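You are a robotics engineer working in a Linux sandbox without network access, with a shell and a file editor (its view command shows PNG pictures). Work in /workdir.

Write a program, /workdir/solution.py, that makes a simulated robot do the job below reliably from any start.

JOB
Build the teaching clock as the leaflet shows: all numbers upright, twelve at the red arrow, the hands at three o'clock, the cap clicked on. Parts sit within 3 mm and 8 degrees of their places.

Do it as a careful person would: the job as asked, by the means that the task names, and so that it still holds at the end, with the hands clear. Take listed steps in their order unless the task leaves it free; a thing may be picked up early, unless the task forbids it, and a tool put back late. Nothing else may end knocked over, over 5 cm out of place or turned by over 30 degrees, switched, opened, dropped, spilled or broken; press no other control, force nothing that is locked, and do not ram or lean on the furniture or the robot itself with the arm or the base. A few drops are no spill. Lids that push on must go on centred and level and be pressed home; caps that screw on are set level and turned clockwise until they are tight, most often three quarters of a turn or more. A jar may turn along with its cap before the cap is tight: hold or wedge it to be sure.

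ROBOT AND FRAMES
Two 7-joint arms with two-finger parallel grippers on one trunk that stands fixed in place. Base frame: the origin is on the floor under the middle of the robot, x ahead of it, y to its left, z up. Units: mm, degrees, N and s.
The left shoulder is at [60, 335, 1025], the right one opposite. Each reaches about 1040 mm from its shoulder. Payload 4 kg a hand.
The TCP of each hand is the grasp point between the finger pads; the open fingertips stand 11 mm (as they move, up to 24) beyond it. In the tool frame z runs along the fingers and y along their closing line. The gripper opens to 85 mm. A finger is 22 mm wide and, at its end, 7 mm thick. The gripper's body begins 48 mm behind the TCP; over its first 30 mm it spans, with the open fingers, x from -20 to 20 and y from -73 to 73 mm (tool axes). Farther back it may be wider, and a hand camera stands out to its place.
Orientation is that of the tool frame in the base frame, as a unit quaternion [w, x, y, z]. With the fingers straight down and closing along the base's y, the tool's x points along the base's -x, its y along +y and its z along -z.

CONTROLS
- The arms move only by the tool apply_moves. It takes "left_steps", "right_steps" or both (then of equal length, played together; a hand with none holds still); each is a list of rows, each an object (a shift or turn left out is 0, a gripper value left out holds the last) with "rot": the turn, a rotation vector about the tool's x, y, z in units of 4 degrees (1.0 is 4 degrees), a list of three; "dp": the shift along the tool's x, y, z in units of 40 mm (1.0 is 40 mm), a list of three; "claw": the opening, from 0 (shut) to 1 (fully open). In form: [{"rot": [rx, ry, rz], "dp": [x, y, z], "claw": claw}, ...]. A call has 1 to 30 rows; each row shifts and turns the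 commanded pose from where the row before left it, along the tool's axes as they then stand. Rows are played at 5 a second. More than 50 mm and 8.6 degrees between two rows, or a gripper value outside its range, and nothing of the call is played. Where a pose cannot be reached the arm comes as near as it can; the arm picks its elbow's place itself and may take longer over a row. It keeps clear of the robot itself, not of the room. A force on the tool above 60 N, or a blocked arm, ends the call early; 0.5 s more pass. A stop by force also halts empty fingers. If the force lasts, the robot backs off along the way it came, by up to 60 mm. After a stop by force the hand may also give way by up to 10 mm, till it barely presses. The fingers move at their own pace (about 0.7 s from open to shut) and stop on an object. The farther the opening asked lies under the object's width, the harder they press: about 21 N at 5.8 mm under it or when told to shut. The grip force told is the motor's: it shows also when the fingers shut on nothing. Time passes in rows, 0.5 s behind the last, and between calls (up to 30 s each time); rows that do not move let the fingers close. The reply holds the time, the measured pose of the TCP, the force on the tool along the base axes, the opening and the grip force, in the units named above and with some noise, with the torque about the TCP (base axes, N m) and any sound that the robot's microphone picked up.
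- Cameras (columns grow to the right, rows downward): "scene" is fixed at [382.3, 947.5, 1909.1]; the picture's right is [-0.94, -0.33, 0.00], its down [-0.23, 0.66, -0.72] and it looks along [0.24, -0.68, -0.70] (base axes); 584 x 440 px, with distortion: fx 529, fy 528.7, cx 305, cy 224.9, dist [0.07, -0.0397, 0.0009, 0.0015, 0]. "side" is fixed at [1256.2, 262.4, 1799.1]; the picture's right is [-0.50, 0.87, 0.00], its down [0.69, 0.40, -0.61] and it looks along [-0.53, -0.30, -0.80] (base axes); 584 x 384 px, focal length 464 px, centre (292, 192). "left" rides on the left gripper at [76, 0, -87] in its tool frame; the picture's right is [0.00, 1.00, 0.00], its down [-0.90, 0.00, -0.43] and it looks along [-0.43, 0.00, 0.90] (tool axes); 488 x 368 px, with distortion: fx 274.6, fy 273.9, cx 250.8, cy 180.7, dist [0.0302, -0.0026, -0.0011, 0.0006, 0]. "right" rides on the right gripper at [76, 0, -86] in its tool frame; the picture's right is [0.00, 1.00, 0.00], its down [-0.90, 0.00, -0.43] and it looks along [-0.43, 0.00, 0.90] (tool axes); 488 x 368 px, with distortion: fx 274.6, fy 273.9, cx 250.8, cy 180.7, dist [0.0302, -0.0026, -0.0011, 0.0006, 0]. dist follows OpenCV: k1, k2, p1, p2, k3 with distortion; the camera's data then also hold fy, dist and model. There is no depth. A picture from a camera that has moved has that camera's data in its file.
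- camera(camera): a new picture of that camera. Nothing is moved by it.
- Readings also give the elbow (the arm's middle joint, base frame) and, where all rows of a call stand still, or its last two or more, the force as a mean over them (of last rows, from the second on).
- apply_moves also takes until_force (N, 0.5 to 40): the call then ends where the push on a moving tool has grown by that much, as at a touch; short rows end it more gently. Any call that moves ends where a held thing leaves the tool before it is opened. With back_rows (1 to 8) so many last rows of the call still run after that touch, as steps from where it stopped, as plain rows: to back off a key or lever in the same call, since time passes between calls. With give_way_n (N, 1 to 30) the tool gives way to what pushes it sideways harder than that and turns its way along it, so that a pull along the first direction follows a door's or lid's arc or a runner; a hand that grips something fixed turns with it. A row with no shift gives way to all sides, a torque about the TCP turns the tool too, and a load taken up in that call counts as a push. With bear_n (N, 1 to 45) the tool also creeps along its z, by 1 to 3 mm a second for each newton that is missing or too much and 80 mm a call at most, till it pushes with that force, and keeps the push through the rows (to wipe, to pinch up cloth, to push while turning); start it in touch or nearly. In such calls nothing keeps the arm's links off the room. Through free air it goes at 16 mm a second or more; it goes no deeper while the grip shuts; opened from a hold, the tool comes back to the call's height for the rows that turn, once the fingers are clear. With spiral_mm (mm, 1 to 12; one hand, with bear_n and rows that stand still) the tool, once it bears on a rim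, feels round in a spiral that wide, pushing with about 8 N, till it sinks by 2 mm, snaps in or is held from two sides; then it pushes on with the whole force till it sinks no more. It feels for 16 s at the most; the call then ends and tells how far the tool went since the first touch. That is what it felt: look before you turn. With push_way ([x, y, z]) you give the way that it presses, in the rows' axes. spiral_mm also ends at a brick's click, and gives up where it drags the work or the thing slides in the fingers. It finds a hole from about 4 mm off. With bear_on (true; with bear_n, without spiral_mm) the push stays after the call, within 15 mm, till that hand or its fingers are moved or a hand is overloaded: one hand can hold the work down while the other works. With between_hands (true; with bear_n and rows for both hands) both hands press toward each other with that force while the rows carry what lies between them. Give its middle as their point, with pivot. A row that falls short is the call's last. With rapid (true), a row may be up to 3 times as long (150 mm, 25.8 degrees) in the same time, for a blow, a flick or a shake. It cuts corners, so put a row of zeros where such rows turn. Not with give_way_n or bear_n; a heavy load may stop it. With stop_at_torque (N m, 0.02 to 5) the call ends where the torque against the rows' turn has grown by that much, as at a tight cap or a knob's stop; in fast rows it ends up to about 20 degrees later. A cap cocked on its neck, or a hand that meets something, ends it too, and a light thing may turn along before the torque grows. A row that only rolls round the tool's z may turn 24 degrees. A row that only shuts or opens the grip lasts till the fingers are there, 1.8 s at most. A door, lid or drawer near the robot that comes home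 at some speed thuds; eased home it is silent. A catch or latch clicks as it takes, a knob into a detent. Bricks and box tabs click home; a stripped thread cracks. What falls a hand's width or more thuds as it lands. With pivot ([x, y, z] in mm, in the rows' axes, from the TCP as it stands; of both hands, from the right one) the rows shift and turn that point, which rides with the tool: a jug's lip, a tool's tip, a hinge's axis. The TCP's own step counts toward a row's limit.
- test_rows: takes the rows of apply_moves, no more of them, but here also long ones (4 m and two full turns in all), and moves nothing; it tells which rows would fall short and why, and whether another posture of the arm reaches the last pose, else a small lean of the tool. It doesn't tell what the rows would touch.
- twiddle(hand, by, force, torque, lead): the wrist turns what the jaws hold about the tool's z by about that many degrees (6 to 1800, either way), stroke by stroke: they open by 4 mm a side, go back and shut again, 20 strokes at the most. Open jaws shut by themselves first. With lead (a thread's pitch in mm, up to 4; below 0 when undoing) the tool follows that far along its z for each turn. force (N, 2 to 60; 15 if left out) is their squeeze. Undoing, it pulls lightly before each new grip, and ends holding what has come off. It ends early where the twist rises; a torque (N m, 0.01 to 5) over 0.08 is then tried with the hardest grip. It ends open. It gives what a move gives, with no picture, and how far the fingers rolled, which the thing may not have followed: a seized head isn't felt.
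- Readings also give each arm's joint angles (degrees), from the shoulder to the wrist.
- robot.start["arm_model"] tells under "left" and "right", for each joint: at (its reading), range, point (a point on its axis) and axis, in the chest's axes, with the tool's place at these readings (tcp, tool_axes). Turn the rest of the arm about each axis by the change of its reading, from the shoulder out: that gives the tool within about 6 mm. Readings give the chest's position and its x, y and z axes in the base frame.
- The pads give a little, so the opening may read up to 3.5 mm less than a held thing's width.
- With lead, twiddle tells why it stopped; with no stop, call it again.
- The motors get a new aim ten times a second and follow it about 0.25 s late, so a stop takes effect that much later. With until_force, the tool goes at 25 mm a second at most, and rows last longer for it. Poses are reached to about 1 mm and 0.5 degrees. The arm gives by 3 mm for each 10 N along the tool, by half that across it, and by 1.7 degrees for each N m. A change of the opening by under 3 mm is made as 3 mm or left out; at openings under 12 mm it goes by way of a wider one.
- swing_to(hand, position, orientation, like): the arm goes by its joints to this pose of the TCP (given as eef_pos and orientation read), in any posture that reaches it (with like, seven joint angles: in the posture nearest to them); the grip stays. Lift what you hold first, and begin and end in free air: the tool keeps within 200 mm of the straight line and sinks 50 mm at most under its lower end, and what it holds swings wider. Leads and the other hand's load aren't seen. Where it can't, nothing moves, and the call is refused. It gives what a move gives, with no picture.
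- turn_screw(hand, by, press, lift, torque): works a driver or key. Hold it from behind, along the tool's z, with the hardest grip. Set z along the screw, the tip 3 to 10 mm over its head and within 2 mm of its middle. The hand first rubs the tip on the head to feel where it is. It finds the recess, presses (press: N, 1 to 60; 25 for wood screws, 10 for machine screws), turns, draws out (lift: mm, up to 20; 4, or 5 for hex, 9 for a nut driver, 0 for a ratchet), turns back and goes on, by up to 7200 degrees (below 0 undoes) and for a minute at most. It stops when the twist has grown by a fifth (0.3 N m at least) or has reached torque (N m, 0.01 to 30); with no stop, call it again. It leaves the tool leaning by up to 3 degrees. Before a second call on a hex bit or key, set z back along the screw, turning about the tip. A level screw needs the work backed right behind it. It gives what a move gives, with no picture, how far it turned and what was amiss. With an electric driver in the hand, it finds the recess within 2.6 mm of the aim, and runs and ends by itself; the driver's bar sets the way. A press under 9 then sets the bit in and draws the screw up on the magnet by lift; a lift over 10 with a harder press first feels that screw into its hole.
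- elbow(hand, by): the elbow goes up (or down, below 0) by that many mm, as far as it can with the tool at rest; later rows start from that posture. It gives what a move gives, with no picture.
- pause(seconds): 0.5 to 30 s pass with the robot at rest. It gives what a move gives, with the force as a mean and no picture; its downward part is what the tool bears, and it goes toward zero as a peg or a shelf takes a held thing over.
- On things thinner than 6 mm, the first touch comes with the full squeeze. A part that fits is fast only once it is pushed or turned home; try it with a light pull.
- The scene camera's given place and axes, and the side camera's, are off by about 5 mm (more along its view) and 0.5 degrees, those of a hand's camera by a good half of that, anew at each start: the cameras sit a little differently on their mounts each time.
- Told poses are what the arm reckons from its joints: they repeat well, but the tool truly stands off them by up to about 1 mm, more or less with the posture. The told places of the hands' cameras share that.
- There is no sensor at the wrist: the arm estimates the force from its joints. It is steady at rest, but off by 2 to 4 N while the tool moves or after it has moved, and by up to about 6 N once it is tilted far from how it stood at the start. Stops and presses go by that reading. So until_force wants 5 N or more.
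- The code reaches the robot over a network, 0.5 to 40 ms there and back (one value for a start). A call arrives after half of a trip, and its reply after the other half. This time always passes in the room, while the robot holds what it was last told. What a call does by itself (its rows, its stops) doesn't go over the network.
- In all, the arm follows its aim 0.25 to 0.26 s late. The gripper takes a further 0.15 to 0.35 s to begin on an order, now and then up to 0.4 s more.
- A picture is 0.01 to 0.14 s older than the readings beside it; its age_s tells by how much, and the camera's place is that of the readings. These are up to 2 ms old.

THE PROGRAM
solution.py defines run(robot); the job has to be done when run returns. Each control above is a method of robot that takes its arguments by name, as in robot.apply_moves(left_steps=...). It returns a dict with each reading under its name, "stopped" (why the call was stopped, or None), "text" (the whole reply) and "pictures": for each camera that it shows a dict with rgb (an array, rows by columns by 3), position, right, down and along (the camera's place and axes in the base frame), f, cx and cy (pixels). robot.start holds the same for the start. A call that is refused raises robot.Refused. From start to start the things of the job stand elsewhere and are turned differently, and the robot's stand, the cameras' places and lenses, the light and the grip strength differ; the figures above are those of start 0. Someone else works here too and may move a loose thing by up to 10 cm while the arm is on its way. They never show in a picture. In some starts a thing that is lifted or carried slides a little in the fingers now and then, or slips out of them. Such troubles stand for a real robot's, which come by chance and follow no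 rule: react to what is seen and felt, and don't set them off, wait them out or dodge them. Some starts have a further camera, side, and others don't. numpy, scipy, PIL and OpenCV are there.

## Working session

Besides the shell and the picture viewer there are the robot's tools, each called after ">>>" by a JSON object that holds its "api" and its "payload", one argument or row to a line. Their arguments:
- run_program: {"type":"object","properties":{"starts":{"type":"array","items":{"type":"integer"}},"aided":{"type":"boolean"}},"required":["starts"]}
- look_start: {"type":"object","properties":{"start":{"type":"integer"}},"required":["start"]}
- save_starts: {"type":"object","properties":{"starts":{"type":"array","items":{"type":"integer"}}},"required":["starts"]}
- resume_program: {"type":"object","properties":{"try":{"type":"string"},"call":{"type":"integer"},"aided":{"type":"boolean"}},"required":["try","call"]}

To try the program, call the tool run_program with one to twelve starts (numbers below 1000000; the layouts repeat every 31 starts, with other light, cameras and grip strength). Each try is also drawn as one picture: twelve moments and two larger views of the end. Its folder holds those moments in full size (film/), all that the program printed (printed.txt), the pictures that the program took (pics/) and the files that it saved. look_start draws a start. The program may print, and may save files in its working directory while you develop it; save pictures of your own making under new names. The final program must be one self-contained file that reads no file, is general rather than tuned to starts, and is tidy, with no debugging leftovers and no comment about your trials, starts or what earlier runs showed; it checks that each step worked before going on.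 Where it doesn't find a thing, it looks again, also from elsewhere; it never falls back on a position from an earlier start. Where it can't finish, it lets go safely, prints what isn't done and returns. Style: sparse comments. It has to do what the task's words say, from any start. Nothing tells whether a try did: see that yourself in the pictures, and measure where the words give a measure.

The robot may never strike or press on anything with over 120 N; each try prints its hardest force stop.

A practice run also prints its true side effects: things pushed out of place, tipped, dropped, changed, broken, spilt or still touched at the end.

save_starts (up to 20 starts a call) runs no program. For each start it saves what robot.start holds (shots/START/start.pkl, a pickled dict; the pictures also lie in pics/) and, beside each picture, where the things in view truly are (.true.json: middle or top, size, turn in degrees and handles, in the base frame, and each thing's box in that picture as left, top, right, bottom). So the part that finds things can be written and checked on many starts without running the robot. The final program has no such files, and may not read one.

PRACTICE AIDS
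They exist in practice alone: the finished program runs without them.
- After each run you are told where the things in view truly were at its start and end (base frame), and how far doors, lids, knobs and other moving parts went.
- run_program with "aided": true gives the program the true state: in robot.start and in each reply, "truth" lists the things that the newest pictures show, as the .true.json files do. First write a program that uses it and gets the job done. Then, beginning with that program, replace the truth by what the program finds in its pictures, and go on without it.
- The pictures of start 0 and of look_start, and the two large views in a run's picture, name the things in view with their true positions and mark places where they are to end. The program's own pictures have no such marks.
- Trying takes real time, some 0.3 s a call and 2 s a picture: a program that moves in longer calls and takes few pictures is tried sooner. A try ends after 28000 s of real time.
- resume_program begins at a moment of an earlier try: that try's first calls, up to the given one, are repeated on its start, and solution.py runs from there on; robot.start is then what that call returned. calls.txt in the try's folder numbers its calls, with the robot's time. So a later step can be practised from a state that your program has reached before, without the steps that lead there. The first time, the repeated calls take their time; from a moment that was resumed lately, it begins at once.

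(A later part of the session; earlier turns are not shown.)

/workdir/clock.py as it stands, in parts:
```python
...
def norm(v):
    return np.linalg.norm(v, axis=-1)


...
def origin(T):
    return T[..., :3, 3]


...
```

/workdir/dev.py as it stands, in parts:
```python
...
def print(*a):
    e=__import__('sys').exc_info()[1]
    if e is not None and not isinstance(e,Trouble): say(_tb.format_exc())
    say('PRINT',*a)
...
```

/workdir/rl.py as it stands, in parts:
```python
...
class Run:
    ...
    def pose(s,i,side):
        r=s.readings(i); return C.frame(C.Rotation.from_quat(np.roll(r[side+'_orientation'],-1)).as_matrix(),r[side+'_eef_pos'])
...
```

```bash
cd /workdir && cat src/i_job.py
```

```text
# ---------------------------------------------------------------- the job

class Clockmaker:
    def __init__(self, robot):
        self.link = Link(robot)
        self.arms = [Arm(self.link, side) for side in ("left", "right")]
        self.arm, self.bench, self.face = self.arms[1], Bench(BENCH_HEIGHT), None
        self.parts, self.mounted, self.loose = all_parts(), {}, []
        self.held, self.shunned, self.capped = None, [], False

    # moving

    def relief(self, without=None):
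        """What is in the way, apart from whatever lies at the given place."""
        placed = [(thing.part, thing.pose) for thing in self.loose if thing.fit > 0.6 or thing.part.colour != "black"]
        placed += [(part, self.face @ seat) for part, seat in self.mounted.items()]
        return self.bench.relief(self.face, [(part, pose) for part, pose in placed if without is None
                                             or part in self.mounted or norm(origin(pose) - without) > 17])

    def use(self, arm):
        if arm is not self.arm:
            self.travel(self.arm.rest)
            self.arm = arm

    def raised(self, tools):
        """The poses lifted until the hand and its load pass over the axle."""
        bottom = hand_bottom(tools, self.arm.opening)
        if self.held:
            part, grip = self.held
            bottom = np.minimum(bottom, carry(tools @ grip, part.corners)[..., 2].min(-1))
        lift = (self.bench.height + FACE_HEIGHT + AXLE_HEIGHT + 14 - bottom).clip(0)
        return self.arm.within_reach(shifted(tools, np.multiply.outer(lift, UP)))

    def route(self, goal):
        """Waypoints to the goal that keep over the clock, off the clutter and away from a straight wrist."""
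        arm = self.arm
        start, end = arm.here, arm.coordinates(goal)
        middle, place = (start + end) / 2, np.arange(6) < 3
        withdrawn = middle * [1, 1, 1, 0, 0, 1] + [-90, 0, 70, 0, 0, 0]
        routes = []
        for detour, via in enumerate((middle, np.where(place, middle, start), np.where(place, middle, end), withdrawn)):
            way = np.vstack([np.linspace(start, via, 6), np.linspace(via, end, 6)[1:]])
            poses = self.raised(arm.from_coordinates(way))
            way[:, :3] = origin(poses)
            _, _, bend, roll = arm.posture(poses)
            awkward = (20 - bend).clip(0).max() + (abs(roll) - 165).clip(0).max()
            dips = self.bench.clutter.clearance(poses, arm.opening)[1].max()
            routes.append((awkward + 3 * dips ** 0.5 + 0.5 * detour, way))
        close = norm(start[:3] - end[:3]) < 25 and norm(start[3:] - end[3:]) < 10
        return [end] if close else [*min(routes, key=lambda route: route[0])[1], end]

    def travel(self, goal, opening=None):
        arm = self.arm
        for _ in range(2):
            if stopped := arm.play(arm.line(self.route(goal), 45), opening):
                raise Trouble(stopped)
            if arm.contorted():
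                self.lift()
                arm.swing(self.raised(shifted(goal, 70 * UP)))
            if norm(offset(arm.aim, goal)) < 5:
                return
        raise Trouble("the arm does not get to its place")

    def lift(self):
        if stopped := self.arm.move(self.raised(self.arm.aim)):
            raise Trouble(stopped)

    # looking

    def look(self, target, distance, tilt, arms=None, unlike=(), merit=None):
        """Takes a picture of the target, at about that tilt and from another side than the views given."""
        relief, options = self.relief(without=target), []
        for arm in arms or self.arms:
            tools = arm.viewpoints(target, distance)
            eyes = origin(tools @ arm.mount)
            sight = target + unit(eyes - target)[:, None] * np.arange(15, 150, 5)[:, None]
            dips = self.bench.clutter.clearance(tools, FULL_OPENING)[1]
            cost = (arm.strain(tools) + 2.0 * (arm is not self.arm) + norm(origin(tools) - origin(arm.aim)) / 200
                    + abs(arm.posture(tools)[3] - arm.posture(arm.aim)[3]) / 90
                    + abs(angle_between(eyes - target, UP) - tilt) / 8
                    + np.where(dips < 3, 4 * dips ** 0.5, np.inf)
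                    + 20 - relief.clearance(tools, FULL_OPENING)[0]
                    + 4 * (relief.above(relief.narrow, sight).min(1) < 0)
                    + 3 * (relief.above(self.bench.clutter.exact, sight).min(1) < 0))
            for view in unlike:
                cost += (55 - angle_between(eyes - target, view.eye - target)).clip(0) / 8
            if merit:
                cost -= merit(eyes)
            options.append((cost.min(), arm, tools[cost.argmin()]))
        cost, arm, tool = min(options, key=lambda option: option[0])
        if not np.isfinite(cost):
            raise Trouble("the camera cannot get there")
        self.use(arm)
        self.travel(tool, FULL_OPENING)
        return arm.picture()

    def search_face(self, slack):
        """Finds the clock face from high up, near where it was or else anywhere before the robot."""
        height = self.bench.height + FACE_HEIGHT
        around, turn = ([640, 0, height], None) if self.face is None else (origin(self.face), self.face[:3, :3])
        for x, y in ((0, 0), (0, 160), (0, -160), (70, 60), (-70, -60), (0, 320), (0, -320)):
            arms = [self.arm] if self.held else None
            view = self.look(np.add(around, [x, y, 0]), 360, 10, arms)
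            face = rough_face(view, height, slack, turn)
            if face is not None:
                self.face = face
                return
        raise Trouble("the clock face is not to be seen")

    def see_face(self, view):
        """Brings the face's pose up to date; tells whether the view showed it."""
        face = locate_face(view, self.face, slack=0.3, enough=45)
        if face is None or norm(offset(face, self.face)) > 3:
            face = rough_face(view, self.face[2, 3], 0.3, self.face[:3, :3])
        if face is not None:
            self.face = frame(face[:3, :3], np.r_[face[:2, 3], self.face[2, 3]])
        return face is not None

    def fingertips(self, point):
        """The most upright pose of the arm at work that puts the lowest edge of its shut fingers on the point."""
        tools = np.array([self.arm.leaning(point, lean, 0) for lean in range(0, 50, 3)])
        tools = shifted(tools, -FINGERTIP * tools[:, :3, 2] + 11 * abs(tools[:, 2, :1]) * UP)
        return tools[(self.arm.strain(shifted(tools, 40 * UP)) + 0.05 * np.arange(len(tools))).argmin()]

    def touch_dial(self):
        """The height of the dial by touch."""
        arm = self.arm
        tool = self.fingertips(origin(self.face) + 40 * unit((arm.shoulder - origin(self.face)) * [1, 1, 0]))
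        self.travel(shifted(tool, 18 * UP), opening=0)
        arm.grip(0)
        touched = arm.shift(-36 * UP, step=2, until_force=6)
        height = hand_bottom(arm.pose, 0)
        self.lift()
        if not touched:
            raise Trouble("the dial is not where it was seen")
        return height

    def calibrate_camera(self):
        """Gives the pictures of the dial from which the camera's mount was measured."""
        arm, views = self.arm, []
        for roll in (-100, 0, 100):
            if roll == 0:
                height = self.touch_dial()
            turn = arm.leaning(origin(self.face), 22, roll)[:3, :3]
            self.travel(arm.within_reach(arm.regarding(origin(self.face), 235, turn)), FULL_OPENING)
            views.append(arm.picture())
        self.face = calibrate(arm.lens, views, self.face, height)
        self.bench = Bench(self.face[2, 3] - FACE_HEIGHT)
        return views

    def scan(self, arm, wide):
        """Pictures of the bench on one arm's side of the clock."""
        places = [(-70, 190), (90, 190), (90, 340), (-70, 340), (0, 450)]
        if wide:
            places = [(-90, 40), (40, 0), (170, 60), (170, 250), (0, 260), (-110, 270), (-80, 460), (130, 470)]
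        views = []
        for x, y in places:
            target = origin(self.face) + [x, y * np.sign(arm.shoulder[1]), -10]
            outer = y > 400
            try:
                views.append(self.look(target, 340, 25 if outer else 10, [arm],
                                       merit=lambda eyes: -outer * abs(eyes[:, 1] - self.face[1, 3]) / 40))
            except Trouble as trouble:
                print(f"A view of the bench is left out: {trouble}.")
        return views

    def candidates(self, colour):
        return [part for part in self.parts if part.colour == colour and part not in self.mounted]

    def things_in(self, views, around=None):
        """The loose things in the views that may be parts; with a place given, only its neighbours."""
        things = []
        for colour in filter(self.candidates, COLOURS):
            seats = [origin(self.face @ seat) for part, seat in self.mounted.items() if part.colour == colour]
            left = [blob for view in views for blob in blobs(view, colour)
                    if self.bench.may_hold(blob.spot, self.face)
                    and all(norm((blob.spot - seat)[:2]) > 26 for seat in seats)
                    and (around is None or 17 < norm((blob.spot - around)[:2]) < 65)]
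            left.sort(key=lambda blob: norm(blob.spot - blob.view.eye))
            while left:
                near = [blob for blob in left if norm(blob.spot - left[0].spot) < 19]
                left = [blob for blob in left if blob not in near]
                if around is None or len(near) > 1:
                    things.append(identify(self.candidates(colour), near[:3], [blob.view for blob in near[:3]]))
        return [thing for thing in things if thing.fit > 0.4 and self.bench.may_hold(thing.middle, self.face)]

    def record(self, thing):
        self.loose = [other for other in self.loose if norm(other.middle - thing.middle) > 19] + [thing]

    def prepare(self):
        """Measures both cameras against the dial, and charts the bench."""
        for arm in self.arms:
            if arm.contorted():
                arm.swing(arm.rest)
        self.travel(self.arm.rest)
        self.arm, views = self.arms[0], []
        for arm in self.arms:
            for attempt in range(4):
                try:
                    if self.face is None or attempt:
                        self.search_face(slack=6.0)
                    self.use(arm)
                    views += self.calibrate_camera()
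                    break
                except Trouble as trouble:
                    print(f"The {arm.side} camera is not measured yet: {trouble}.")
            else:
                raise Trouble(f"the {arm.side} camera could not be measured")
            views += self.scan(arm, wide=False)
        self.bench.chart_boards(views, self.face)
        self.bench.chart_clutter(views, self.face)
        self.loose = self.things_in(views)

    def survey(self, wide):
        self.search_face(slack=0.3)
        first = [self.arm] + [arm for arm in self.arms if arm is not self.arm]
        views = [view for arm in first for view in self.scan(arm, wide)]
        self.bench.chart_boards(views, self.face)
        self.loose = self.things_in(views)

    def inspect(self, colour, spot):
        """Looks at a thing from several sides until its pose and mark are clear; None if it is no part."""
        views, patches, thing = [], [], None
        for _ in range(5):
            merit = None
            if thing and len(thing.open):
                def merit(eyes):
                    squareness = facing(thing.part, thing.open[:, None], eyes)
                    return 12 * (squareness - 0.2).clip(0, 0.35).mean(0) / 0.35
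            views.append(self.look(spot, 215, 33, unlike=views, merit=merit))
            misses = [(norm(np.cross(blob.ray, spot - blob.view.eye)), blob) for blob in blobs(views[-1], colour)]
            miss, blob = min(misses, key=lambda pair: pair[0], default=(np.inf, None))
            if miss < (15 if len(patches) > 1 else 28):
                patches.append(blob)
                spot = meeting(patches)
                if not self.bench.may_hold(spot, self.face):
                    return None
            elif len(views) > len(patches) + 1 and len(patches) < 2:
                return None
            if len(patches) > 1:
                thing = identify(self.candidates(colour), patches, views)
                unseen = [pose for pose in thing.open if facing(thing.part, pose, origin(pose) + 99 * UP) > -0.5]
                if thing.fit > 0.68 and (not unseen or len(thing.open) == 1):
                    break
        if not thing or thing.fit < 0.5:
            return None
        for neighbour in self.things_in(views, around=thing.middle):
            if neighbour.fit > 0.65:
                self.record(neighbour)
        self.record(thing)
        return thing

    def find(self, part):
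        for search in range(3):
            if search:
                self.survey(wide=search > 1)
            things = [thing for thing in self.loose if part in thing.scores]
            for thing in sorted(things, key=lambda thing: -thing.scores[part]):
                if search == 0 and thing.scores[part] < thing.score - 0.25:
                    break
                self.loose = [other for other in self.loose if other is not thing]
                seen = self.inspect(part.colour, thing.middle)
                if seen and seen.part is part:
                    return seen
        raise Lost("it is not to be seen")

    def shows_seated(self, part, view):
        seat = self.face @ self.mounted[part]
        if isinstance(part, Block):
            match = legibility(part, seat[None], [view])[0][0]
            self.note("seated", part.name, match)
            return match > 0.66
        cap = isinstance(part, Cap)
        pose, fit = refine(part, seat, [view], (0.7, 0.7, 0.3, 0.01, 0.01, 0.01 if cap else 30), close=cap)
        self.note("seated", part.name, fit, offset(pose, seat))
        return fit > (0.62 if cap else 0.45) and norm(offset(pose, seat) / [2.5, 2.5, 2.5, 4, 4, 4]) < 1

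    def check(self, part, views):
        """Tells whether a mounted part is seen in its seat; if not, it counts as loose again."""
        if any(self.shows_seated(part, view) for view in views):
            return True
        views = []
        for attempt in range(3):
            views.append(self.look(origin(self.face @ self.mounted[part]), 230, 20, unlike=views))
            if not self.see_face(views[-1]) and attempt == 0:
                self.search_face(slack=0.3)
            elif self.shows_seated(part, views[-1]):
                return True
        self.loose.append(Guess(part, self.face @ self.mounted.pop(part)))
        return False

    # handling

    def pick(self, thing, move):
        part, arm = thing.part, move.arm
        self.use(arm)
        tool = move.source @ move.grasp
        away = 35 * unit(UP - tool[:3, 1] * tool[2, 1])
        self.travel(shifted(tool, away), move.width + LEEWAY)
        views, doubt = [arm.picture()], (1, 1, 0.03, 0.01, 0.01, 0.2)
        pose, fit = refine(part, move.source, views, doubt, read=thing.read)
        self.note("hover", fit, offset(pose, move.source))
        if fit < 0.6:
            pose, fit = refine(part, move.source, views, doubt, read=thing.read, close=True)
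            self.note("hover2", fit, offset(pose, move.source))
        if fit < 0.5 or norm(offset(pose, move.source)) > 6:
            raise Trouble("it no longer lies where it was seen")
        tool = pose @ move.grasp
        arm.steer(shifted(tool, away))
        arm.shift(-away, step=5, until_force=8)
        if norm(origin(arm.pose) - origin(tool)) > 2:
            raise Trouble("the fingers met something on the way down")
        arm.grip(0)
        if not -4.5 < arm.opening - move.width < 2.5:
            arm.grip(move.width + LEEWAY)
            raise Trouble("the fingers did not get hold of it")
        self.held = part, shifted(inverse(move.grasp), origin(inverse(arm.pose) @ tool) * [1, 0, 1])
        self.loose.remove(thing)

    def see_held(self, view):
        """Brings the pose of the part in the fingers up to date."""
        part, grip = self.held
        pose, fit = in_fingers(part, view.tool @ grip, view)
        if fit < 0.35:
            raise Trouble("it is not seen in the fingers")
        self.held = part, inverse(view.tool) @ pose
        return fit

    def bring(self, target, height):
        """Carries the part to that height over a target in the face's frame, looking at the dial on the way."""
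        arm = self.arm
        for attempt in range(4):
            turn = (self.face @ target @ inverse(self.held[1]))[:3, :3]
            self.travel(self.raised(arm.regarding(origin(self.face), 200 + 40 * attempt, turn)))
            view = arm.picture()
            self.see_held(view)
            if not self.see_face(view):
                self.search_face(slack=0.3)
                continue
            self.travel(shifted(self.tool_for(target, height), height * UP))
            view = arm.picture()
            self.see_held(view)
            face = locate_face(view, self.face, slack=0.1, enough=20)
            self.note("near face", None if face is None else offset(face @ target, self.face @ target))
            if face is not None and norm(offset(face, self.face)) < 3:
                self.face = shifted(self.face, (origin(face @ target) - origin(self.face @ target)) * [1, 1, 0])
                return
            if attempt:
                return
        raise Trouble("the dial is not to be seen")

    def tool_for(self, target, height):
        """The tool's pose that holds the part at a target in the face's frame, if that pose is free."""
        tool = self.face @ target @ inverse(self.held[1])
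        if not np.isfinite(self.arm.strain(shifted(tool, height * UP), slack=10)):
            raise Trouble("its place is out of reach")
        if self.relief().clearance(tool[None], self.arm.opening + LEEWAY)[0] < -1.5:
            raise Trouble("it sits so in the fingers that they would touch the clock")
        return tool

    def release(self):
        self.arm.grip(self.arm.opening + LEEWAY)
        self.held = None
        self.lift()

    def set_down(self, thing, tool):
        """Lowers the part until it touches, and notes where it is."""
        arm, (part, grip) = self.arm, self.held
        arm.move(shifted(tool, -2 * UP), step=4, until_force=7)
        thing.pose = arm.pose @ grip
        self.loose.append(thing)
        self.release()

    def insert(self, seat):
        """Lowers the part home, feeling round for the hole where it meets a rim."""
        arm, part = self.arm, self.held[0]
        for _ in range(3):
            self.bring(seat, part.stroke + 10)
            tool = self.tool_for(seat, 0)
            arm.steer(shifted(tool, (part.stroke + 2.5) * UP))
            arm.shift(-(part.stroke + 3.5) * UP, step=3, until_force=7)
            self.note("insert", part.name, offset(arm.pose, tool))
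            if 3.5 < arm.pose[2, 3] - tool[2, 3] < part.stroke:
                arm.bear_down(13)
                self.note("bear", offset(arm.pose, tool))
            if arm.pose[2, 3] - tool[2, 3] > part.stroke - 2.5:
                arm.bear_down(10, spiral_mm=4)
                self.note("spiral", offset(arm.pose, tool))
            if arm.pose[2, 3] - tool[2, 3] < part.stroke - 5.5:
                return self.release()
        raise Trouble("it does not go home")

    def note(self, *words):
        pass

    def carry_once(self, part):
        """Takes the part to its seat, or to a rest on the way there."""
        thing = self.find(part)
        ready = thing.read
        if isinstance(part, Cap):
            ready = (thing.read or len(thing.open) == 1) and thing.pose[2, 2] > 0.999
        planner = Planner(self.arms, part, self.face, self.relief(without=origin(thing.pose)), self.bench.clutter)
        move = planner.next_move(thing.pose, ready, self.shunned)
        self.note("plan", part.name, move, thing, planner.total)
        target = inverse(self.face) @ move.target
        self.shunned.append(move.source @ move.grasp)
        self.pick(thing, move)
        try:
            self.lift()
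            if move.final:
                self.insert(target)
                self.mounted[part] = target
            else:
                self.bring(target, 25)
                self.set_down(thing, self.tool_for(target, 0))
        except MISHAPS:
            self.put_back(thing, move)
            raise

    def put_back(self, thing, move):
        """Returns the part to where it was taken; if it has fallen, notes where to look for it."""
        arm = self.arm
        self.link.call("pause", seconds=1)
        if self.held and arm.opening > 8:
            try:
                tool = move.source @ move.grasp
                self.travel(shifted(tool, 30 * UP))
                return self.set_down(thing, shifted(tool, -6 * UP))
            except Trouble:
                pass
        self.held = None
        place = np.r_[(arm.pose @ inverse(move.grasp))[:2, 3], self.bench.height + 22]
        self.loose.append(Guess(thing.part, frame(p=place)))

    def press_home(self, cap):
        """Presses on the cap with shut fingers until it clicks."""
        top = origin(self.face) + (cap.seats[0, 2, 3] + cap.corners[:, 2].max()) * UP
        self.use(min(self.arms, key=lambda arm: norm(top - arm.shoulder)))
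        if not self.check(cap, []):
            raise Trouble("it is not seen on the axle")
        arm, tool = self.arm, self.fingertips(np.r_[self.face[:2, 3], top[2]])
        self.travel(shifted(tool, 25 * UP), opening=0)
        arm.grip(0)
        arm.steer(shifted(tool, 8 * UP))
        if not arm.shift(-12 * UP, step=2, until_force=5):
            raise Trouble("it is not felt on the axle")
        arm.bear_down(6)
        before = arm.pose[2, 3]
        self.note("press", offset(arm.pose, tool))
        for force in (15, 25, 35, 45):
            if not self.link.clicked:
                arm.bear_down(force, rows=5)
                self.note("press", force, offset(arm.pose, tool), arm.reading("force"), self.link.clicked)
        arm.bear_down(6, rows=5)
        self.note("pressed", offset(arm.pose, tool))
        self.capped = self.link.clicked or 1.0 < before - arm.pose[2, 3] < 3
        arm.shift(25 * UP)
        if not self.capped:
            raise Trouble("it has not clicked")

    def mount(self, part):
        self.shunned = []
        for _ in range(12):
            try:
                if part not in self.mounted:
                    self.link.clicked = False
                    self.carry_once(part)
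                    if part not in self.mounted:
                        continue
                    if not self.check(part, [self.arm.picture()]):
                        raise Trouble("it is not seen in its place")
                if isinstance(part, Cap) and not self.capped:
                    self.press_home(part)
                return
            except Lost as trouble:
                return print(f"The {part.name} is left out for now: {trouble}.")
            except MISHAPS as trouble:
                print(f"The {part.name} needs another try: {trouble}.")
                self.arm.move(self.raised(self.arm.aim))

    def review(self):
        """Looks the clock over; parts that are out of place count as loose again."""
        views = []
        for _ in range(2):
            views.append(self.look(origin(self.face), 290, 14, unlike=views))
            if not self.see_face(views[-1]):
                self.search_face(slack=0.3)
        for part in list(self.mounted):
            if not self.check(part, views):
                print(f"The {part.name} is no longer in its place.")

    def build(self):
        self.prepare()
        *blocks, hour, minute, cap = self.parts
        for stage in (blocks, [hour], [minute], [cap]):
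            for _ in range(3):
                due = self.parts[:self.parts.index(stage[-1]) + 1]
                for part in due:
                    self.mount(part)
                if stage[0] is not hour:
                    self.review()
                if all(part in self.mounted for part in due):
                    break
            else:
                raise Trouble("the next step cannot follow")

    def clear_away(self):
        """Takes both hands away from the clock."""
        for arm in sorted(self.arms, key=lambda arm: arm is not self.arm):
            self.arm = arm
            self.travel(arm.rest, FULL_OPENING)


def run(robot):
    maker = Clockmaker(robot)
    for step in (maker.build, maker.clear_away):
        try:
            step()
        except MISHAPS as trouble:
            print(f"Stopped: {trouble}.")
    undone = [part.name for part in maker.parts if part not in maker.mounted]
    if not undone and not maker.capped:
        undone = ["the click of the cap"]
    print("Not done: " + ", ".join(undone) + "." if undone else "The clock is built.")
```

```bash
cd /workdir && cat dev.py ex1.py ex3.py sn.py t32.py fails.py show.sh ed.py; ls runs | tail -20
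```

```text
# ======== development harness
import pickle as _pickle, time as _time, traceback as _tb, builtins as _bi
np.set_printoptions(precision=1,suppress=True,linewidth=200)
_LOG=[]; _TXT=[]; _STATE={}
def _clock():
    c=_STATE.get('c'); return c.link.readings['clock'] if c else 0
def say(*a):
    _TXT.append(f'[{_clock():.0f} #{len(_LOG)}] '+' '.join(f'{x:.2f}' if isinstance(x,(float,np.floating)) else str(x) for x in a))
def print(*a):
    e=__import__('sys').exc_info()[1]
    if e is not None and not isinstance(e,Trouble): say(_tb.format_exc())
    say('PRINT',*a)
class _Spy:
    def __init__(s,robot): s.r=robot; s.start=robot.start; s.Refused=robot.Refused
    def __getattr__(s,n):
        def f(**k):
            try: r=getattr(s.r,n)(**k)
            except s.Refused as e: _LOG.append((n,k,str(e))); say('  refused',n,str(e)[:200]); raise
            _LOG.append((n,k,r))
            if r.get('stopped') and 'as much as was asked' not in r['stopped']: say('  stop:',r['stopped'][:150])
            for line in r['text'].split('\n'):
                if not line.startswith(('left_','right_','chest','clock:','stopped','taken','left joints','right joints')): say('  text:',line[:120])
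            return r
        return f
def _wrap(cls,name,after):
    old=getattr(cls,name)
    def new(self,*a,**k):
        before=dict(self.__dict__); r=old(self,*a,**k); after(self,r,before,*a,**k); return r
    setattr(cls,name,new)
def _note(self,*w):
    if w[0]=='plan':
        _,name,m,t,total=w; A=m.source@m.grasp; B=m.target@m.grasp
        say('PLAN',name,m.arm.side,'w%.0f tilt %.0f lean %.0f->%.0f cost %.1f'%(m.width,angle_between(t.pose[:3,2],UP),angle_between(A[:3,2],-UP),angle_between(B[:3,2],-UP),total),'tip',carry(m.grasp,np.array([[0,0,24.]]))[0],'FINAL' if m.final else 'rest')
    else: say(*w)
Clockmaker.note=_note
_wrap(Clockmaker,'see_face',lambda s,r,b,*a: say('face',r,offset(s.face,b['face'])[[0,1,5]]))
_wrap(Clockmaker,'see_held',lambda s,r,b,*a: say('held',r,offset(s.held[1],b['held'][1]),'open',s.arm.opening))
_wrap(Clockmaker,'inspect',lambda s,r,b,*a: say('inspect',*((r.part.name,r.fit,r.score,r.read,len(r.open),origin(r.pose),'tilt %.0f'%angle_between(r.pose[:3,2],UP)) if r else (None,)),a))
_wrap(Clockmaker,'calibrate_camera',lambda s,r,b: say('calib',s.arm.side,offset(s.face,np.eye(4)),offset(s.arm.lens.error,np.eye(4))))
_wrap(Clockmaker,'things_in',lambda s,r,b,*a,**k: r and say('near' if k else 'stock',' | '.join('%s %.2f %s'%(t.part.name,t.score,origin(t.pose).round()) for t in r)))
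import zlib as _zlib
_SNAPS=[]
def _snap(c,tag):
    _SNAPS.append(dict(tag=tag,call=len(_LOG),face=c.face.copy(),arm=c.arm.side,height=c.bench.height,
        maps=_zlib.compress(_pickle.dumps((c.bench.ground,c.bench.clutter.exact,c.bench.taken)),1),
        arms=[(a.lens.error.copy(),a.mount.copy(),list(a.mounts),a.aim.copy()) for a in c.arms],
        mounted={p.name:s for p,s in c.mounted.items()},
        loose=[(t.part.name,t.pose.copy(),t.fit,t.score,{p.name:v for p,v in t.scores.items()}) for t in c.loose]))
    say('=====',tag,'(resume call %d)'%len(_LOG))
_mount=Clockmaker.mount
def _mount2(self,part):
    if part not in self.mounted: _snap(self,part.name)
    return _mount(self,part)
Clockmaker.mount=_mount2
def _restore(spy,run,tag):
    d=_pickle.load(open(f'/workdir/runs/{run}/snaps.pkl','rb')); s=[s for s in d['snaps'] if s['tag']==tag][0]
    now=spy.start; spy.start=d['start']; c=Clockmaker(spy); P={p.name:p for p in c.parts}
    c.link.readings=now if 'clock' in now else spy.pause(seconds=0.5)
    c.face=s['face']; c.arm=c.arms[s['arm']=='right']; c.bench=Bench(s['height']); c.bench.ground,cl,c.bench.taken=_pickle.loads(_zlib.decompress(s['maps'])); c.bench.clutter=Relief(cl)
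    for a,x in zip(c.arms,s['arms']): a.lens.error,a.mount,a.mounts,a.aim=x
    c.mounted={P[n]:v for n,v in s['mounted'].items()}
    for n,pose,fit,score,scores in s['loose']:
        g=Guess(P[n],pose); g.fit,g.score,g.scores=fit,score,{P[k]:v for k,v in scores.items()}; c.loose.append(g)
    return c
def dev_run(robot,job,resume=None):
    spy=_Spy(robot); c=_restore(spy,*resume) if resume else Clockmaker(spy); _STATE['c']=c; t0=_time.time()
    try: job(c)
    except Exception: say(_tb.format_exc()); _bi.print(_tb.format_exc()[-900:])
    finally:
        if c.face is not None: _snap(c,'end')
        say('END real %.0f'%(_time.time()-t0))
        open('dev.txt','w').write('\n'.join(_TXT)+'\n')
        _pickle.dump(dict(start=spy.start,snaps=_SNAPS),open('snaps.pkl','wb'))
        _pickle.dump(dict(start=spy.start,log=_LOG,lens=[a.lens.error for a in c.arms],face=c.face),open('log.pkl','wb'))
_review=Clockmaker.review
def _review2(self):
    say('----- review'); _review(self)
Clockmaker.review=_review2
_Trouble=Trouble
def _whole(c):
    for step in (c.build,c.clear_away):
        try: step()
        except MISHAPS as t:
            print('Stopped:',t); say(_tb.format_exc())
    m=('missing',[p.name for p in c.parts if p not in c.mounted],'capped',c.capped,'retries',sum('PRINT' in t for t in _TXT)); say('RESULT',*m); _bi.print(*m)
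_job=_whole
def run(robot): dev_run(robot,_job)
def _job(c):
    part=c.parts[14]
    thing=c.find(part)
    planner = Planner(c.arms, part, c.face, c.relief(without=origin(thing.pose)), c.bench.clutter)
    move=planner.next_move(thing.pose,True,[])
    c.note("plan", part.name, move, thing, planner.total)
    seat=inverse(c.face)@move.target
    c.pick(thing,move); arm=c.arm
    c.bring(seat,part.stroke+10)
    tool=c.tool_for(seat,0)
    arm.steer(shifted(tool,(part.stroke+2.5)*UP))
    for k in range(3):
        s=arm.shift(-(part.stroke+6)*UP,step=2,until_force=6); say('down',offset(arm.pose,tool),arm.reading('force'))
        if s: break
    arm.picture()
    if arm.pose[2,3]-tool[2,3]>part.stroke-1.5:
        arm.bear_down(8,spiral_mm=3); say('spiral',offset(arm.pose,tool),arm.reading('force'))
    say('cap at',offset(arm.pose@c.held[1],c.face@seat))
    c.release(); arm.picture()
    views=[]
    for k in range(2):
        views.append(c.look(origin(c.face@seat),170,45,unlike=views))
    pose,fit=refine(part,c.face@seat,views,(3,3,5,5,5,0.01),close=True); say('seen',fit,offset(pose,c.face@seat))
    tool=c.fingertips(origin(c.face@seat)+8*UP)
    c.travel(shifted(tool,25*UP),0); arm.grip(0); arm.steer(shifted(tool,14*UP))
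    arm.shift(-20*UP,step=2,until_force=5); say('touch',offset(arm.pose,tool),arm.reading('force'))
    for f in (5,10,15,20,30,40,45,5):
        arm.bear_down(f,rows=5); say('bear',f,offset(arm.pose,tool),arm.reading('force'))
    arm.shift(20*UP); arm.steer(shifted(tool,10*UP))
    arm.shift(-20*UP,step=2,until_force=5); say('touch',offset(arm.pose,tool),arm.reading('force'))
    arm.shift(20*UP); c.lift()
    views=[]
    for k in range(2):
        views.append(c.look(origin(c.face@seat),170,45,unlike=views))
    pose,fit=refine(part,c.face@seat,views,(3,3,5,5,5,0.01),close=True); say('seen',fit,offset(pose,c.face@seat))
    c.travel(c.arm.rest)
def run(robot): dev_run(robot,_job,resume=('013_start3','end'))
import pickle,zlib,numpy as np
import clock as C
np.set_printoptions(precision=1,suppress=True,linewidth=200)
class Rb:
    class Refused(Exception): pass
def restore(run,tag):
    d=pickle.load(open(f'/workdir/runs/{run}/snaps.pkl','rb')); s=[s for s in d['snaps'] if s['tag']==tag][0]
    r=Rb(); r.start=d['start']; c=C.Clockmaker(r); P={p.name:p for p in c.parts}; c.P=P
    c.face=s['face']; c.arm=c.arms[s['arm']=='right']; c.bench=C.Bench(s['height']); c.bench.ground,cl,*tk=pickle.loads(zlib.decompress(s['maps'])); c.bench.taken=tk[0] if tk else cl*0; c.bench.clutter=C.Relief(cl)
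    for a,x in zip(c.arms,s['arms']): a.lens.error,a.mount,a.mounts,a.aim=x
    c.mounted={P[n]:v for n,v in s['mounted'].items()}
    for n,pose,fit,score,scores in s['loose']:
        g=C.Guess(P[n],pose); g.fit,g.score,g.scores=fit,score,{P[k]:v for k,v in scores.items()}; c.loose.append(g)
    return c
from sn import *
from rl import *
import mont
ims=[]
for run in ('015_start10','015_start16','015_start21'):
    c=restore(run,'end'); R=Run(run)
    t=[t for t in c.loose if t.part.name=='hour hand'][-1]; part=t.part
    print(run,C.origin(t.pose),'axes',t.pose[:3,1].round(2),t.pose[:3,2].round(2),t.fit, 'low',C.carry(t.pose,part.corners)[:,2].min())
    rel=c.relief(without=C.origin(t.pose))
    tools=t.pose@part.grasps
    lean=C.angle_between(tools[:,:3,2],-C.UP); slant=np.degrees(np.arcsin(abs(tools[:,2,1])))
    st=np.min([np.maximum(a.strain(tools),a.strain(C.shifted(tools,35*C.UP))) for a in c.arms],0)
    gap=rel.clearance(tools,part.widths+11)[0]; dips=c.bench.clutter.clearance(tools,part.widths+11)[1]
    ok=(lean<63)&(slant<40); print(' n',len(tools),ok.sum(),'reach',(ok&np.isfinite(st)).sum())
    ok&=np.isfinite(st)
    for i in np.flatnonzero(ok)[np.argsort(-gap[ok])][:4]: print('  lean %.0f slant %.0f gap %.1f dips %.1f st %.1f'%(lean[i],slant[i],gap[i],dips[i],st[i]),C.carry(part.grasps[i],np.array([[0,0,24.]]))[0])
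    i=[i for i in R.cams if i<len(R.log)-14][-1]
    for i in [i for i in R.cams if C.norm(R.view(i).ground(np.array([250,140.]),865)-t.middle)<20][-2:]:
        v=R.view(i); im=big(v,3); draw(im,v,part,t.pose); p=(v.project(t.middle)*3).astype(int); ims.append(im[max(p[1]-200,0):p[1]+200,p[0]-220:p[0]+220])
mont.mont(ims,'tmp/a.png',3,1)
import sys,glob,re
for f in sorted(glob.glob(f'runs/{sys.argv[1]}*/dev.txt'),key=lambda f:int(re.search(r'start(\d+)',f)[1])):
    out=[];last=None
    for l in open(f):
        if 'PRINT' in l or 'heard' in l and 'snap' not in l or 'RESULT' in l:
            m=re.match(r'\[\d+ (#\d+)\] +(.*)',l); t=m[2].replace('PRINT ','').replace('The ','').replace(' needs another try','').replace('text: ','').replace('; the commanded pose is now the measured one','').replace('block ','b')[:75]
            if 'Expected' in t: continue
            if t==last: out[-1]+='+'
            else: out.append(m[1]+' '+t)
            last=t
    print(f.split('/')[1],' | '.join(out))
#!/bin/bash
# run from to
awk -v a=$2 -v b=$3 '{ if (match($0,/#[0-9]+\]/)) {n=substr($0,RSTART+1,RLENGTH-2)+0; if (n>=a && n<=b) print}}' runs/$1/dev.txt | grep -v "Expected\|Traceback" | cut -c1-${4:-170}
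def sub(f,a,b):
    f='/workdir/src/'+[x for x in __import__('os').listdir('/workdir/src') if x.startswith(f)][0]
    s=open(f).read(); assert s.count(a)==1,(f,s.count(a),a); open(f,'w').write(s.replace(a,b))
def cut(f,a,b,new):
    f='/workdir/src/'+[x for x in __import__('os').listdir('/workdir/src') if x.startswith(f)][0]
    s=open(f).read(); assert s.count(a)==1,(f,s.count(a),a); i=s.index(a); j=len(s) if b is None else s.index(b,i+1); open(f,'w').write(s[:i]+new+s[j:])
010_start0
011_start0
012_start0
013_start0
013_start1
013_start2
013_start3
014_start3
015_start10
015_start11
015_start14
015_start16
015_start18
015_start2
015_start21
015_start29
015_start30
015_start5
015_start8
015_start9
```

```bash
cd /workdir && python3 fails.py 015 | cut -c1-900; grep -n "would touch" runs/015_start2/dev.txt runs/015_start5/dev.txt | head
```

```text
015_start2 #266 b7: it no longer lies where it was seen. | #554 b12: stopped in row 6 (right hand): the held thing left the tool. | #745 b7: it sits so in the fingers that they would touch the clock. | #1136 b12: it sits so in the fingers that they would touch the clock. | #1204 Stopped: the next step cannot follow | #1207 missing ['b7', 'b12', 'hour hand', 'minute hand', 'cap'] capped False
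015_start5 #90 b2: its place is out of reach. | #626 b12: it no longer lies where it was seen. | #763 b7: it sits so in the fingers that they would touch the clock.+ | #1055 Stopped: the next step cannot follow | #1057 missing ['b7', 'hour hand', 'minute hand', 'cap'] capped False
015_start8 #911 Stopped: the next step cannot follow | #913 missing ['cap'] capped False
015_start9 #698 Stopped: the next step cannot follow | #700 missing ['cap'] capped False
015_start10 #548 hour hand: no grasp is free and within reach.+++++++++++++++++++++++++++++++++++ | #724 Stopped: the next step cannot follow | #727 missing ['hour hand', 'minute hand', 'cap'] capped False
015_start11 #325 b8: it no longer lies where it was seen. | #1131 Stopped: the next step cannot follow | #1134 missing ['b2', 'hour hand', 'minute hand', 'cap'] capped False
015_start14 #505 heard: thud, thud | #505 b12: stopped in row 12 (left hand): the held thing left the tool. | #584 b12 is left out for now: it is not to be seen.++ | #889 Stopped: the next step cannot follow | #891 missing ['b12', 'hour hand', 'minute hand', 'cap'] capped False
015_start16 #566 hour hand: no grasp is free and within reach.+++++++++++++++++++++++++++++++++++ | #751 Stopped: the next step cannot follow | #754 missing ['hour hand', 'minute hand', 'cap'] capped False
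015_start18 #335 b10: it no longer lies where it was seen. | #723 missing [] capped True
015_start21 #381 hour hand: no grasp is free and within reach.+++++++++++++++++++++++++++++++++++ | #593 Stopped: the next step cannot follow | #596 missing ['hour hand', 'minute hand', 'cap'] capped False
015_start29 #94 b2: stopped in row 1 (left hand): the held thing left the tool. | #418 b9: the arm does not get to its place. | #1100 cap: stopped in row 11 (right hand): the held thing left the tool. | #1249 Stopped: the next step cannot follow | #1251 missing ['cap'] capped False
015_start30 #13 left camera is not measured yet: the pictures of the dial do not agree. | #285 b7: stopped in row 10 (left hand): the held thing left the tool. | #765 b12: zero-size array to reduction operation minimum which has no identity.+++++++++++ | #1114 minute hand: swing_to was refused: it found no way there; nothing moved. | #1254 missing [] capped True
runs/015_start2/dev.txt:991:[1069 #745] PRINT The block 7 needs another try: it sits so in the fingers that they would touch the clock.
runs/015_start2/dev.txt:1669:[1631 #1136] PRINT The block 12 needs another try: it sits so in the fingers that they would touch the clock.
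runs/015_start5/dev.txt:1197:[1054 #763] PRINT The block 7 needs another try: it sits so in the fingers that they would touch the clock.
runs/015_start5/dev.txt:1667:[1300 #972] PRINT The block 7 needs another try: it sits so in the fingers that they would touch the clock.
```

```bash
cd /workdir && cat rl.py; cat t26.py
```

```text
import pickle,cv2,numpy as np
import clock as C
np.set_printoptions(precision=2,suppress=True,linewidth=200)
class Run:
        s.d=d=pickle.load(open(f'runs/{path}/log.pkl','rb')); s.log=d['log']; s.face=d['face']; s.start=d['start']
        s.lens={}
        for side,e in zip(('left','right'),d['lens']): s.lens[side]=C.Lens(); s.lens[side].error=e
        s.cams=[i for i,l in enumerate(s.log) if l[0]=='camera']
    def readings(s,i):
        while i>=0 and 'clock' not in s.log[i][2]: i-=1
        return s.log[i][2] if i>=0 else s.start
    def pose(s,i,side):
        r=s.readings(i); return C.frame(C.Rotation.from_quat(np.roll(r[side+'_orientation'],-1)).as_matrix(),r[side+'_eef_pos'])
    def view(s,i):
        n,k,r=s.log[i][:3]; side=k['camera']; v=C.View(r['pictures'][side],s.lens[side]); v.side=side
        v.tool=s.pose(i,side); v.opening=s.readings(i)[side+'_gripper_width']; v.hidden=C.hand_mask(v); return v
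def rect(v,T,half=130,k=4):
    a=np.arange(-half*k,half*k+1)/k
    p=np.stack([*np.meshgrid(a,-a),np.zeros((len(a),len(a)))],-1)
    return np.nan_to_num(v.colours(C.carry(T,p))).astype(np.uint8)[:,:,::-1].copy()
def big(v,k=3): return cv2.resize(v.rgb.astype(np.uint8)[:,:,::-1],None,fx=k,fy=k,interpolation=cv2.INTER_CUBIC)
def poly(im,v,pts,col,k=3,closed=True):
    cv2.polylines(im,[np.round(((v.project(pts)+.5)*k-.5)*16).astype(np.int32)],closed,col,1,cv2.LINE_AA,4)
def draw(im,v,part,pose,col=(0,255,0),k=3):
    for piece in part.pieces:
        px=((v.project(C.carry(pose,piece))+.5)*k-.5)
        cv2.polylines(im,[cv2.convexHull(np.round(px*16).astype(np.int32))],True,col,1,cv2.LINE_AA,4)
def pocket(n,grow=0):
    o=C.circle(16.1+grow/.866,6) if n%3==1 else C.oblong(10.5+grow,16+grow) if n%3==2 else C.oblong(13+grow,13+grow)
    return np.c_[o,np.zeros(len(o))]+C.polar(C.POCKET_RING,30*n)
from rl import *
import sys
R=Run(sys.argv[1]); side=sys.argv[2]
for i in range(int(sys.argv[3]),int(sys.argv[4])):
    n,k,r=R.log[i][:3]
    if n=='camera' or isinstance(r,str): print(i,n); continue
    print(i,n,[(a,len(b)) if 'steps' in a else (a,b) for a,b in k.items()][:3],r['clock'],r[side+'_eef_pos'],r[side+'_joint angles'],r[side+'_gripper_width'],r[side+'_force'],r['stopped'])
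```

```bash
cd /workdir && ./show.sh 015_start2 715 746 220; echo; ./show.sh 015_start2 1115 1137 220; echo; ./show.sh 015_start5 740 764 220
```

```text
[1025 #717] held 0.94 [-0.   0.2  0.3  0.1  0.2  0. ] open 20.90
[1025 #717] face True [-0.8 -0.7 -0. ]
[1027 #719] held 0.96 [-0.  -0.1 -0.   0.   0.1  0.1] open 20.90
[1027 #719] near face [ 0.1  0.1 -0.   0.   0.  -0. ]
[1029 #721] insert block 2 [ 0.4 -0.1 -0.1 -0.1  0.1 -0. ]
[1032 #724] seated block 2 0.93
[1032 #724] ===== block 7 (resume call 724)
[1042 #730] inspect block 7 0.70 0.94 True 0 [726.8 433.6 868.2] tilt 26 ('green', array([726.9, 434.6, 865.9]))
[1042 #730] PLAN block 7 left w32 tilt 26 lean 33->10 cost 5.0 tip [ 0.3 -0.6  2.1] FINAL
[1050 #733] hover 0.62 [-0.4 -0.8 -0.   0.   0.  -0. ]
[1064 #743] held 0.91 [ 0.1 -0.3  0.2 -0.1  0.4 -0.1] open 32.30
[1064 #743] face True [-1.6 -0.4  0.5]
[1066 #745]   stop: stopped in row 16 (left hand): the held thing left the tool; the commanded pose is now the measured one
[1069 #745] PRINT The block 7 needs another try: it sits so in the fingers that they would touch the clock.

[1592 #1115] inspect block 12 0.68 0.89 True 0 [592.3  15.2 884.5] tilt 90 ('blue', array([592.4,  15.1, 884.4]))
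[1592 #1115] PLAN block 12 right w26 tilt 90 lean 50->40 cost 7.3 tip [ 0.  0. -2.] rest
[1606 #1120] hover 0.74 [ 1.4  1.8  0.  -0.   0.  -0.1]
[1620 #1131] held 0.91 [-0.5  0.  -0.5  0.   0.1 -0.1] open 25.80
[1620 #1131] face True [-1.3  0.7 -0.4]
[1631 #1136] PRINT The block 12 needs another try: it sits so in the fingers that they would touch the clock.

[1012 #741] seated block 2 0.93
[1012 #741] ===== block 7 (resume call 741)
[1023 #747] inspect block 7 0.90 1.13 True 0 [576.2 132.4 885.1] tilt 90 ('green', array([577. , 134.7, 890.9]))
[1023 #747] PLAN block 7 left w32 tilt 90 lean 40->50 cost 8.6 tip [-1.5 -2.7 -0.6] rest
[1033 #749] hover 0.81 [-0.4 -0.9  0.  -0.   0.   0. ]
[1045 #758] held 0.77 [-0.5  0.2 -0.3 -0.  -0.  -0. ] open 32.30
[1045 #758] face True [ 0.3 -0.8  0.2]
[1054 #763] PRINT The block 7 needs another try: it sits so in the fingers that they would touch the clock.
```

```bash
cd /workdir && cat > t33.py <<'E'
from rl import *
import re
for run in ('015_start2','015_start14','015_start29','015_start30'):
    R=Run(run)
    for i,l in enumerate(R.log):
        n,k,r=l[:3]
        if not isinstance(r,str) and r.get('stopped') and 'left the tool' in r['stopped']:
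            side='left' if 'left_steps' in k else 'right'
            rows=k[side+'_steps']; m=int(re.search(r'row (\d+)',r['stopped'])[1])
            print(run,i,side,'row',m,'/',len(rows),'step',np.round(40*np.linalg.norm(rows[m-1]['dp'])),'from',C.origin(R.pose(i-1,side)),'at',C.origin(R.pose(i,side)),'z',R.pose(i,side)[:3,2],'face',C.origin(R.face),r.get('heard'))
E
python3 t33.py; ./show.sh 015_start14 490 512 200; ./show.sh 015_start2 554 566 200 | grep -i "inspect\|stock"; ./show.sh 015_start30 285 330 200 | grep -i "inspect"; ./show.sh 015_start29 94 130 200 | grep -i "inspect"
```

```text
015_start2 552 right row 6 / 6 step 43.0 from [536.4 249.3 960.1] at [582.2  -3.7 963.5] z [ 0.34  0.   -0.94] face [635.89   1.66 871.25] None
015_start2 744 left row 16 / 17 step 29.0 from [626.    6.  975.6] at [715.8 416.5 959.7] z [ 0.15 -0.48 -0.86] face [635.89   1.66 871.25] None
015_start14 503 left row 12 / 22 step 16.0 from [504.8 461.2 957.2] at [569.3 297.1 962.8] z [ 0.02 -0.   -1.  ] face [635.01 101.73 871.38] None
015_start29 92 left row 1 / 3 step 32.0 from [681.8  83.8 971. ] at [681.2  81.3 970.5] z [ 0.   -0.17 -0.98] face [684.03  50.79 871.  ] None
015_start29 1098 right row 11 / 22 step 1.0 from [632.3  68.2 953.1] at [640.4  60.3 960.7] z [ 0.3  -0.   -0.95] face [684.03  50.79 871.  ] None
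015_start30 283 left row 10 / 10 step 20.0 from [671.3 306.6 955.6] at [593.5 121.8 973.4] z [ 0.01  0.   -1.  ] face [615.19 121.14 871.25] None
[666 #494] inspect block 12 0.83 1.08 True 0 [505.6 465.9 871.9] tilt 0 ('blue', array([505.2, 466.3, 872. ]))
[666 #494] PLAN block 12 left w26 tilt 0 lean 10->10 cost 1.3 tip [0. 0. 2.] FINAL
[669 #496] hover 0.69 [-0.3  0.2 -0.   0.  -0.  -0. ]
[676 #504]   stop: stopped in row 12 (left hand): the held thing left the tool; the commanded pose is now the measured one
[679 #505]   text: heard: thud, thud
[681 #505] PRINT The block 12 needs another try: stopped in row 12 (left hand): the held thing left the tool; the commanded pose is now the measured one.
[685 #510] inspect None ('blue', array([569.5, 297. , 871. ]))
[760 #559] inspect None ('blue', array([590.1,  -3.2, 872.3]))
[408 #290] inspect block 7 0.94 1.20 True 0 [593.6 146.5 883.7] tilt 0 ('green', array([593.5, 121.8, 870.9]))
[412 #295] inspect block 7 0.92 1.18 True 0 [593.9 146.3 884. ] tilt 0 ('green', array([593.6, 146.5, 883.7]))
[418 #300] inspect block 7 0.91 1.17 True 0 [593.6 145.8 883.8] tilt 0 ('green', array([593.9, 146.3, 884. ]))
[422 #305] inspect block 7 0.93 1.19 True 0 [593.7 146.5 883.5] tilt 0 ('green', array([593.6, 145.8, 883.8]))
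[427 #310] inspect block 7 0.93 1.19 True 0 [593.7 146.  884.1] tilt 0 ('green', array([593.7, 146.5, 883.5]))
[432 #315] inspect block 7 0.89 1.15 True 0 [593.7 146.3 883.8] tilt 0 ('green', array([593.7, 146. , 884.1]))
[437 #320] inspect block 7 0.94 1.20 True 0 [593.6 146.  884.2] tilt 0 ('green', array([593.7, 146.3, 883.8]))
[442 #325] inspect block 7 0.93 1.19 True 0 [593.8 146.6 883.8] tilt 0 ('green', array([593.6, 146. , 884.2]))
[447 #330] inspect block 7 0.93 1.19 True 0 [593.6 145.6 883.8] tilt 0 ('green', array([593.8, 146.6, 883.8]))
[166 #99] inspect block 2 0.76 1.01 True 0 [680.5  73.  883.1] tilt 0 ('red', array([681.2,  77.8, 872. ]))
[171 #104] inspect block 2 0.85 1.11 True 0 [680.4  72.6 883.6] tilt 0 ('red', array([680.5,  73. , 883.1]))
[177 #109] inspect block 2 0.87 1.13 True 0 [680.7  72.9 883.1] tilt 0 ('red', array([680.4,  72.6, 883.6]))
[183 #114] inspect block 2 0.83 1.08 True 0 [680.7  72.6 883.1] tilt 0 ('red', array([680.7,  72.9, 883.1]))
[188 #119] inspect block 2 0.87 1.13 True 0 [680.6  72.6 883.5] tilt 0 ('red', array([680.7,  72.6, 883.1]))
[194 #124] inspect block 2 0.82 1.08 True 0 [680.4  72.6 883.4] tilt 0 ('red', array([680.6,  72.6, 883.5]))
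[200 #129] inspect block 2 0.89 1.15 True 0 [680.7  72.7 883.2] tilt 0 ('red', array([680.4,  72.6, 883.4]))
```

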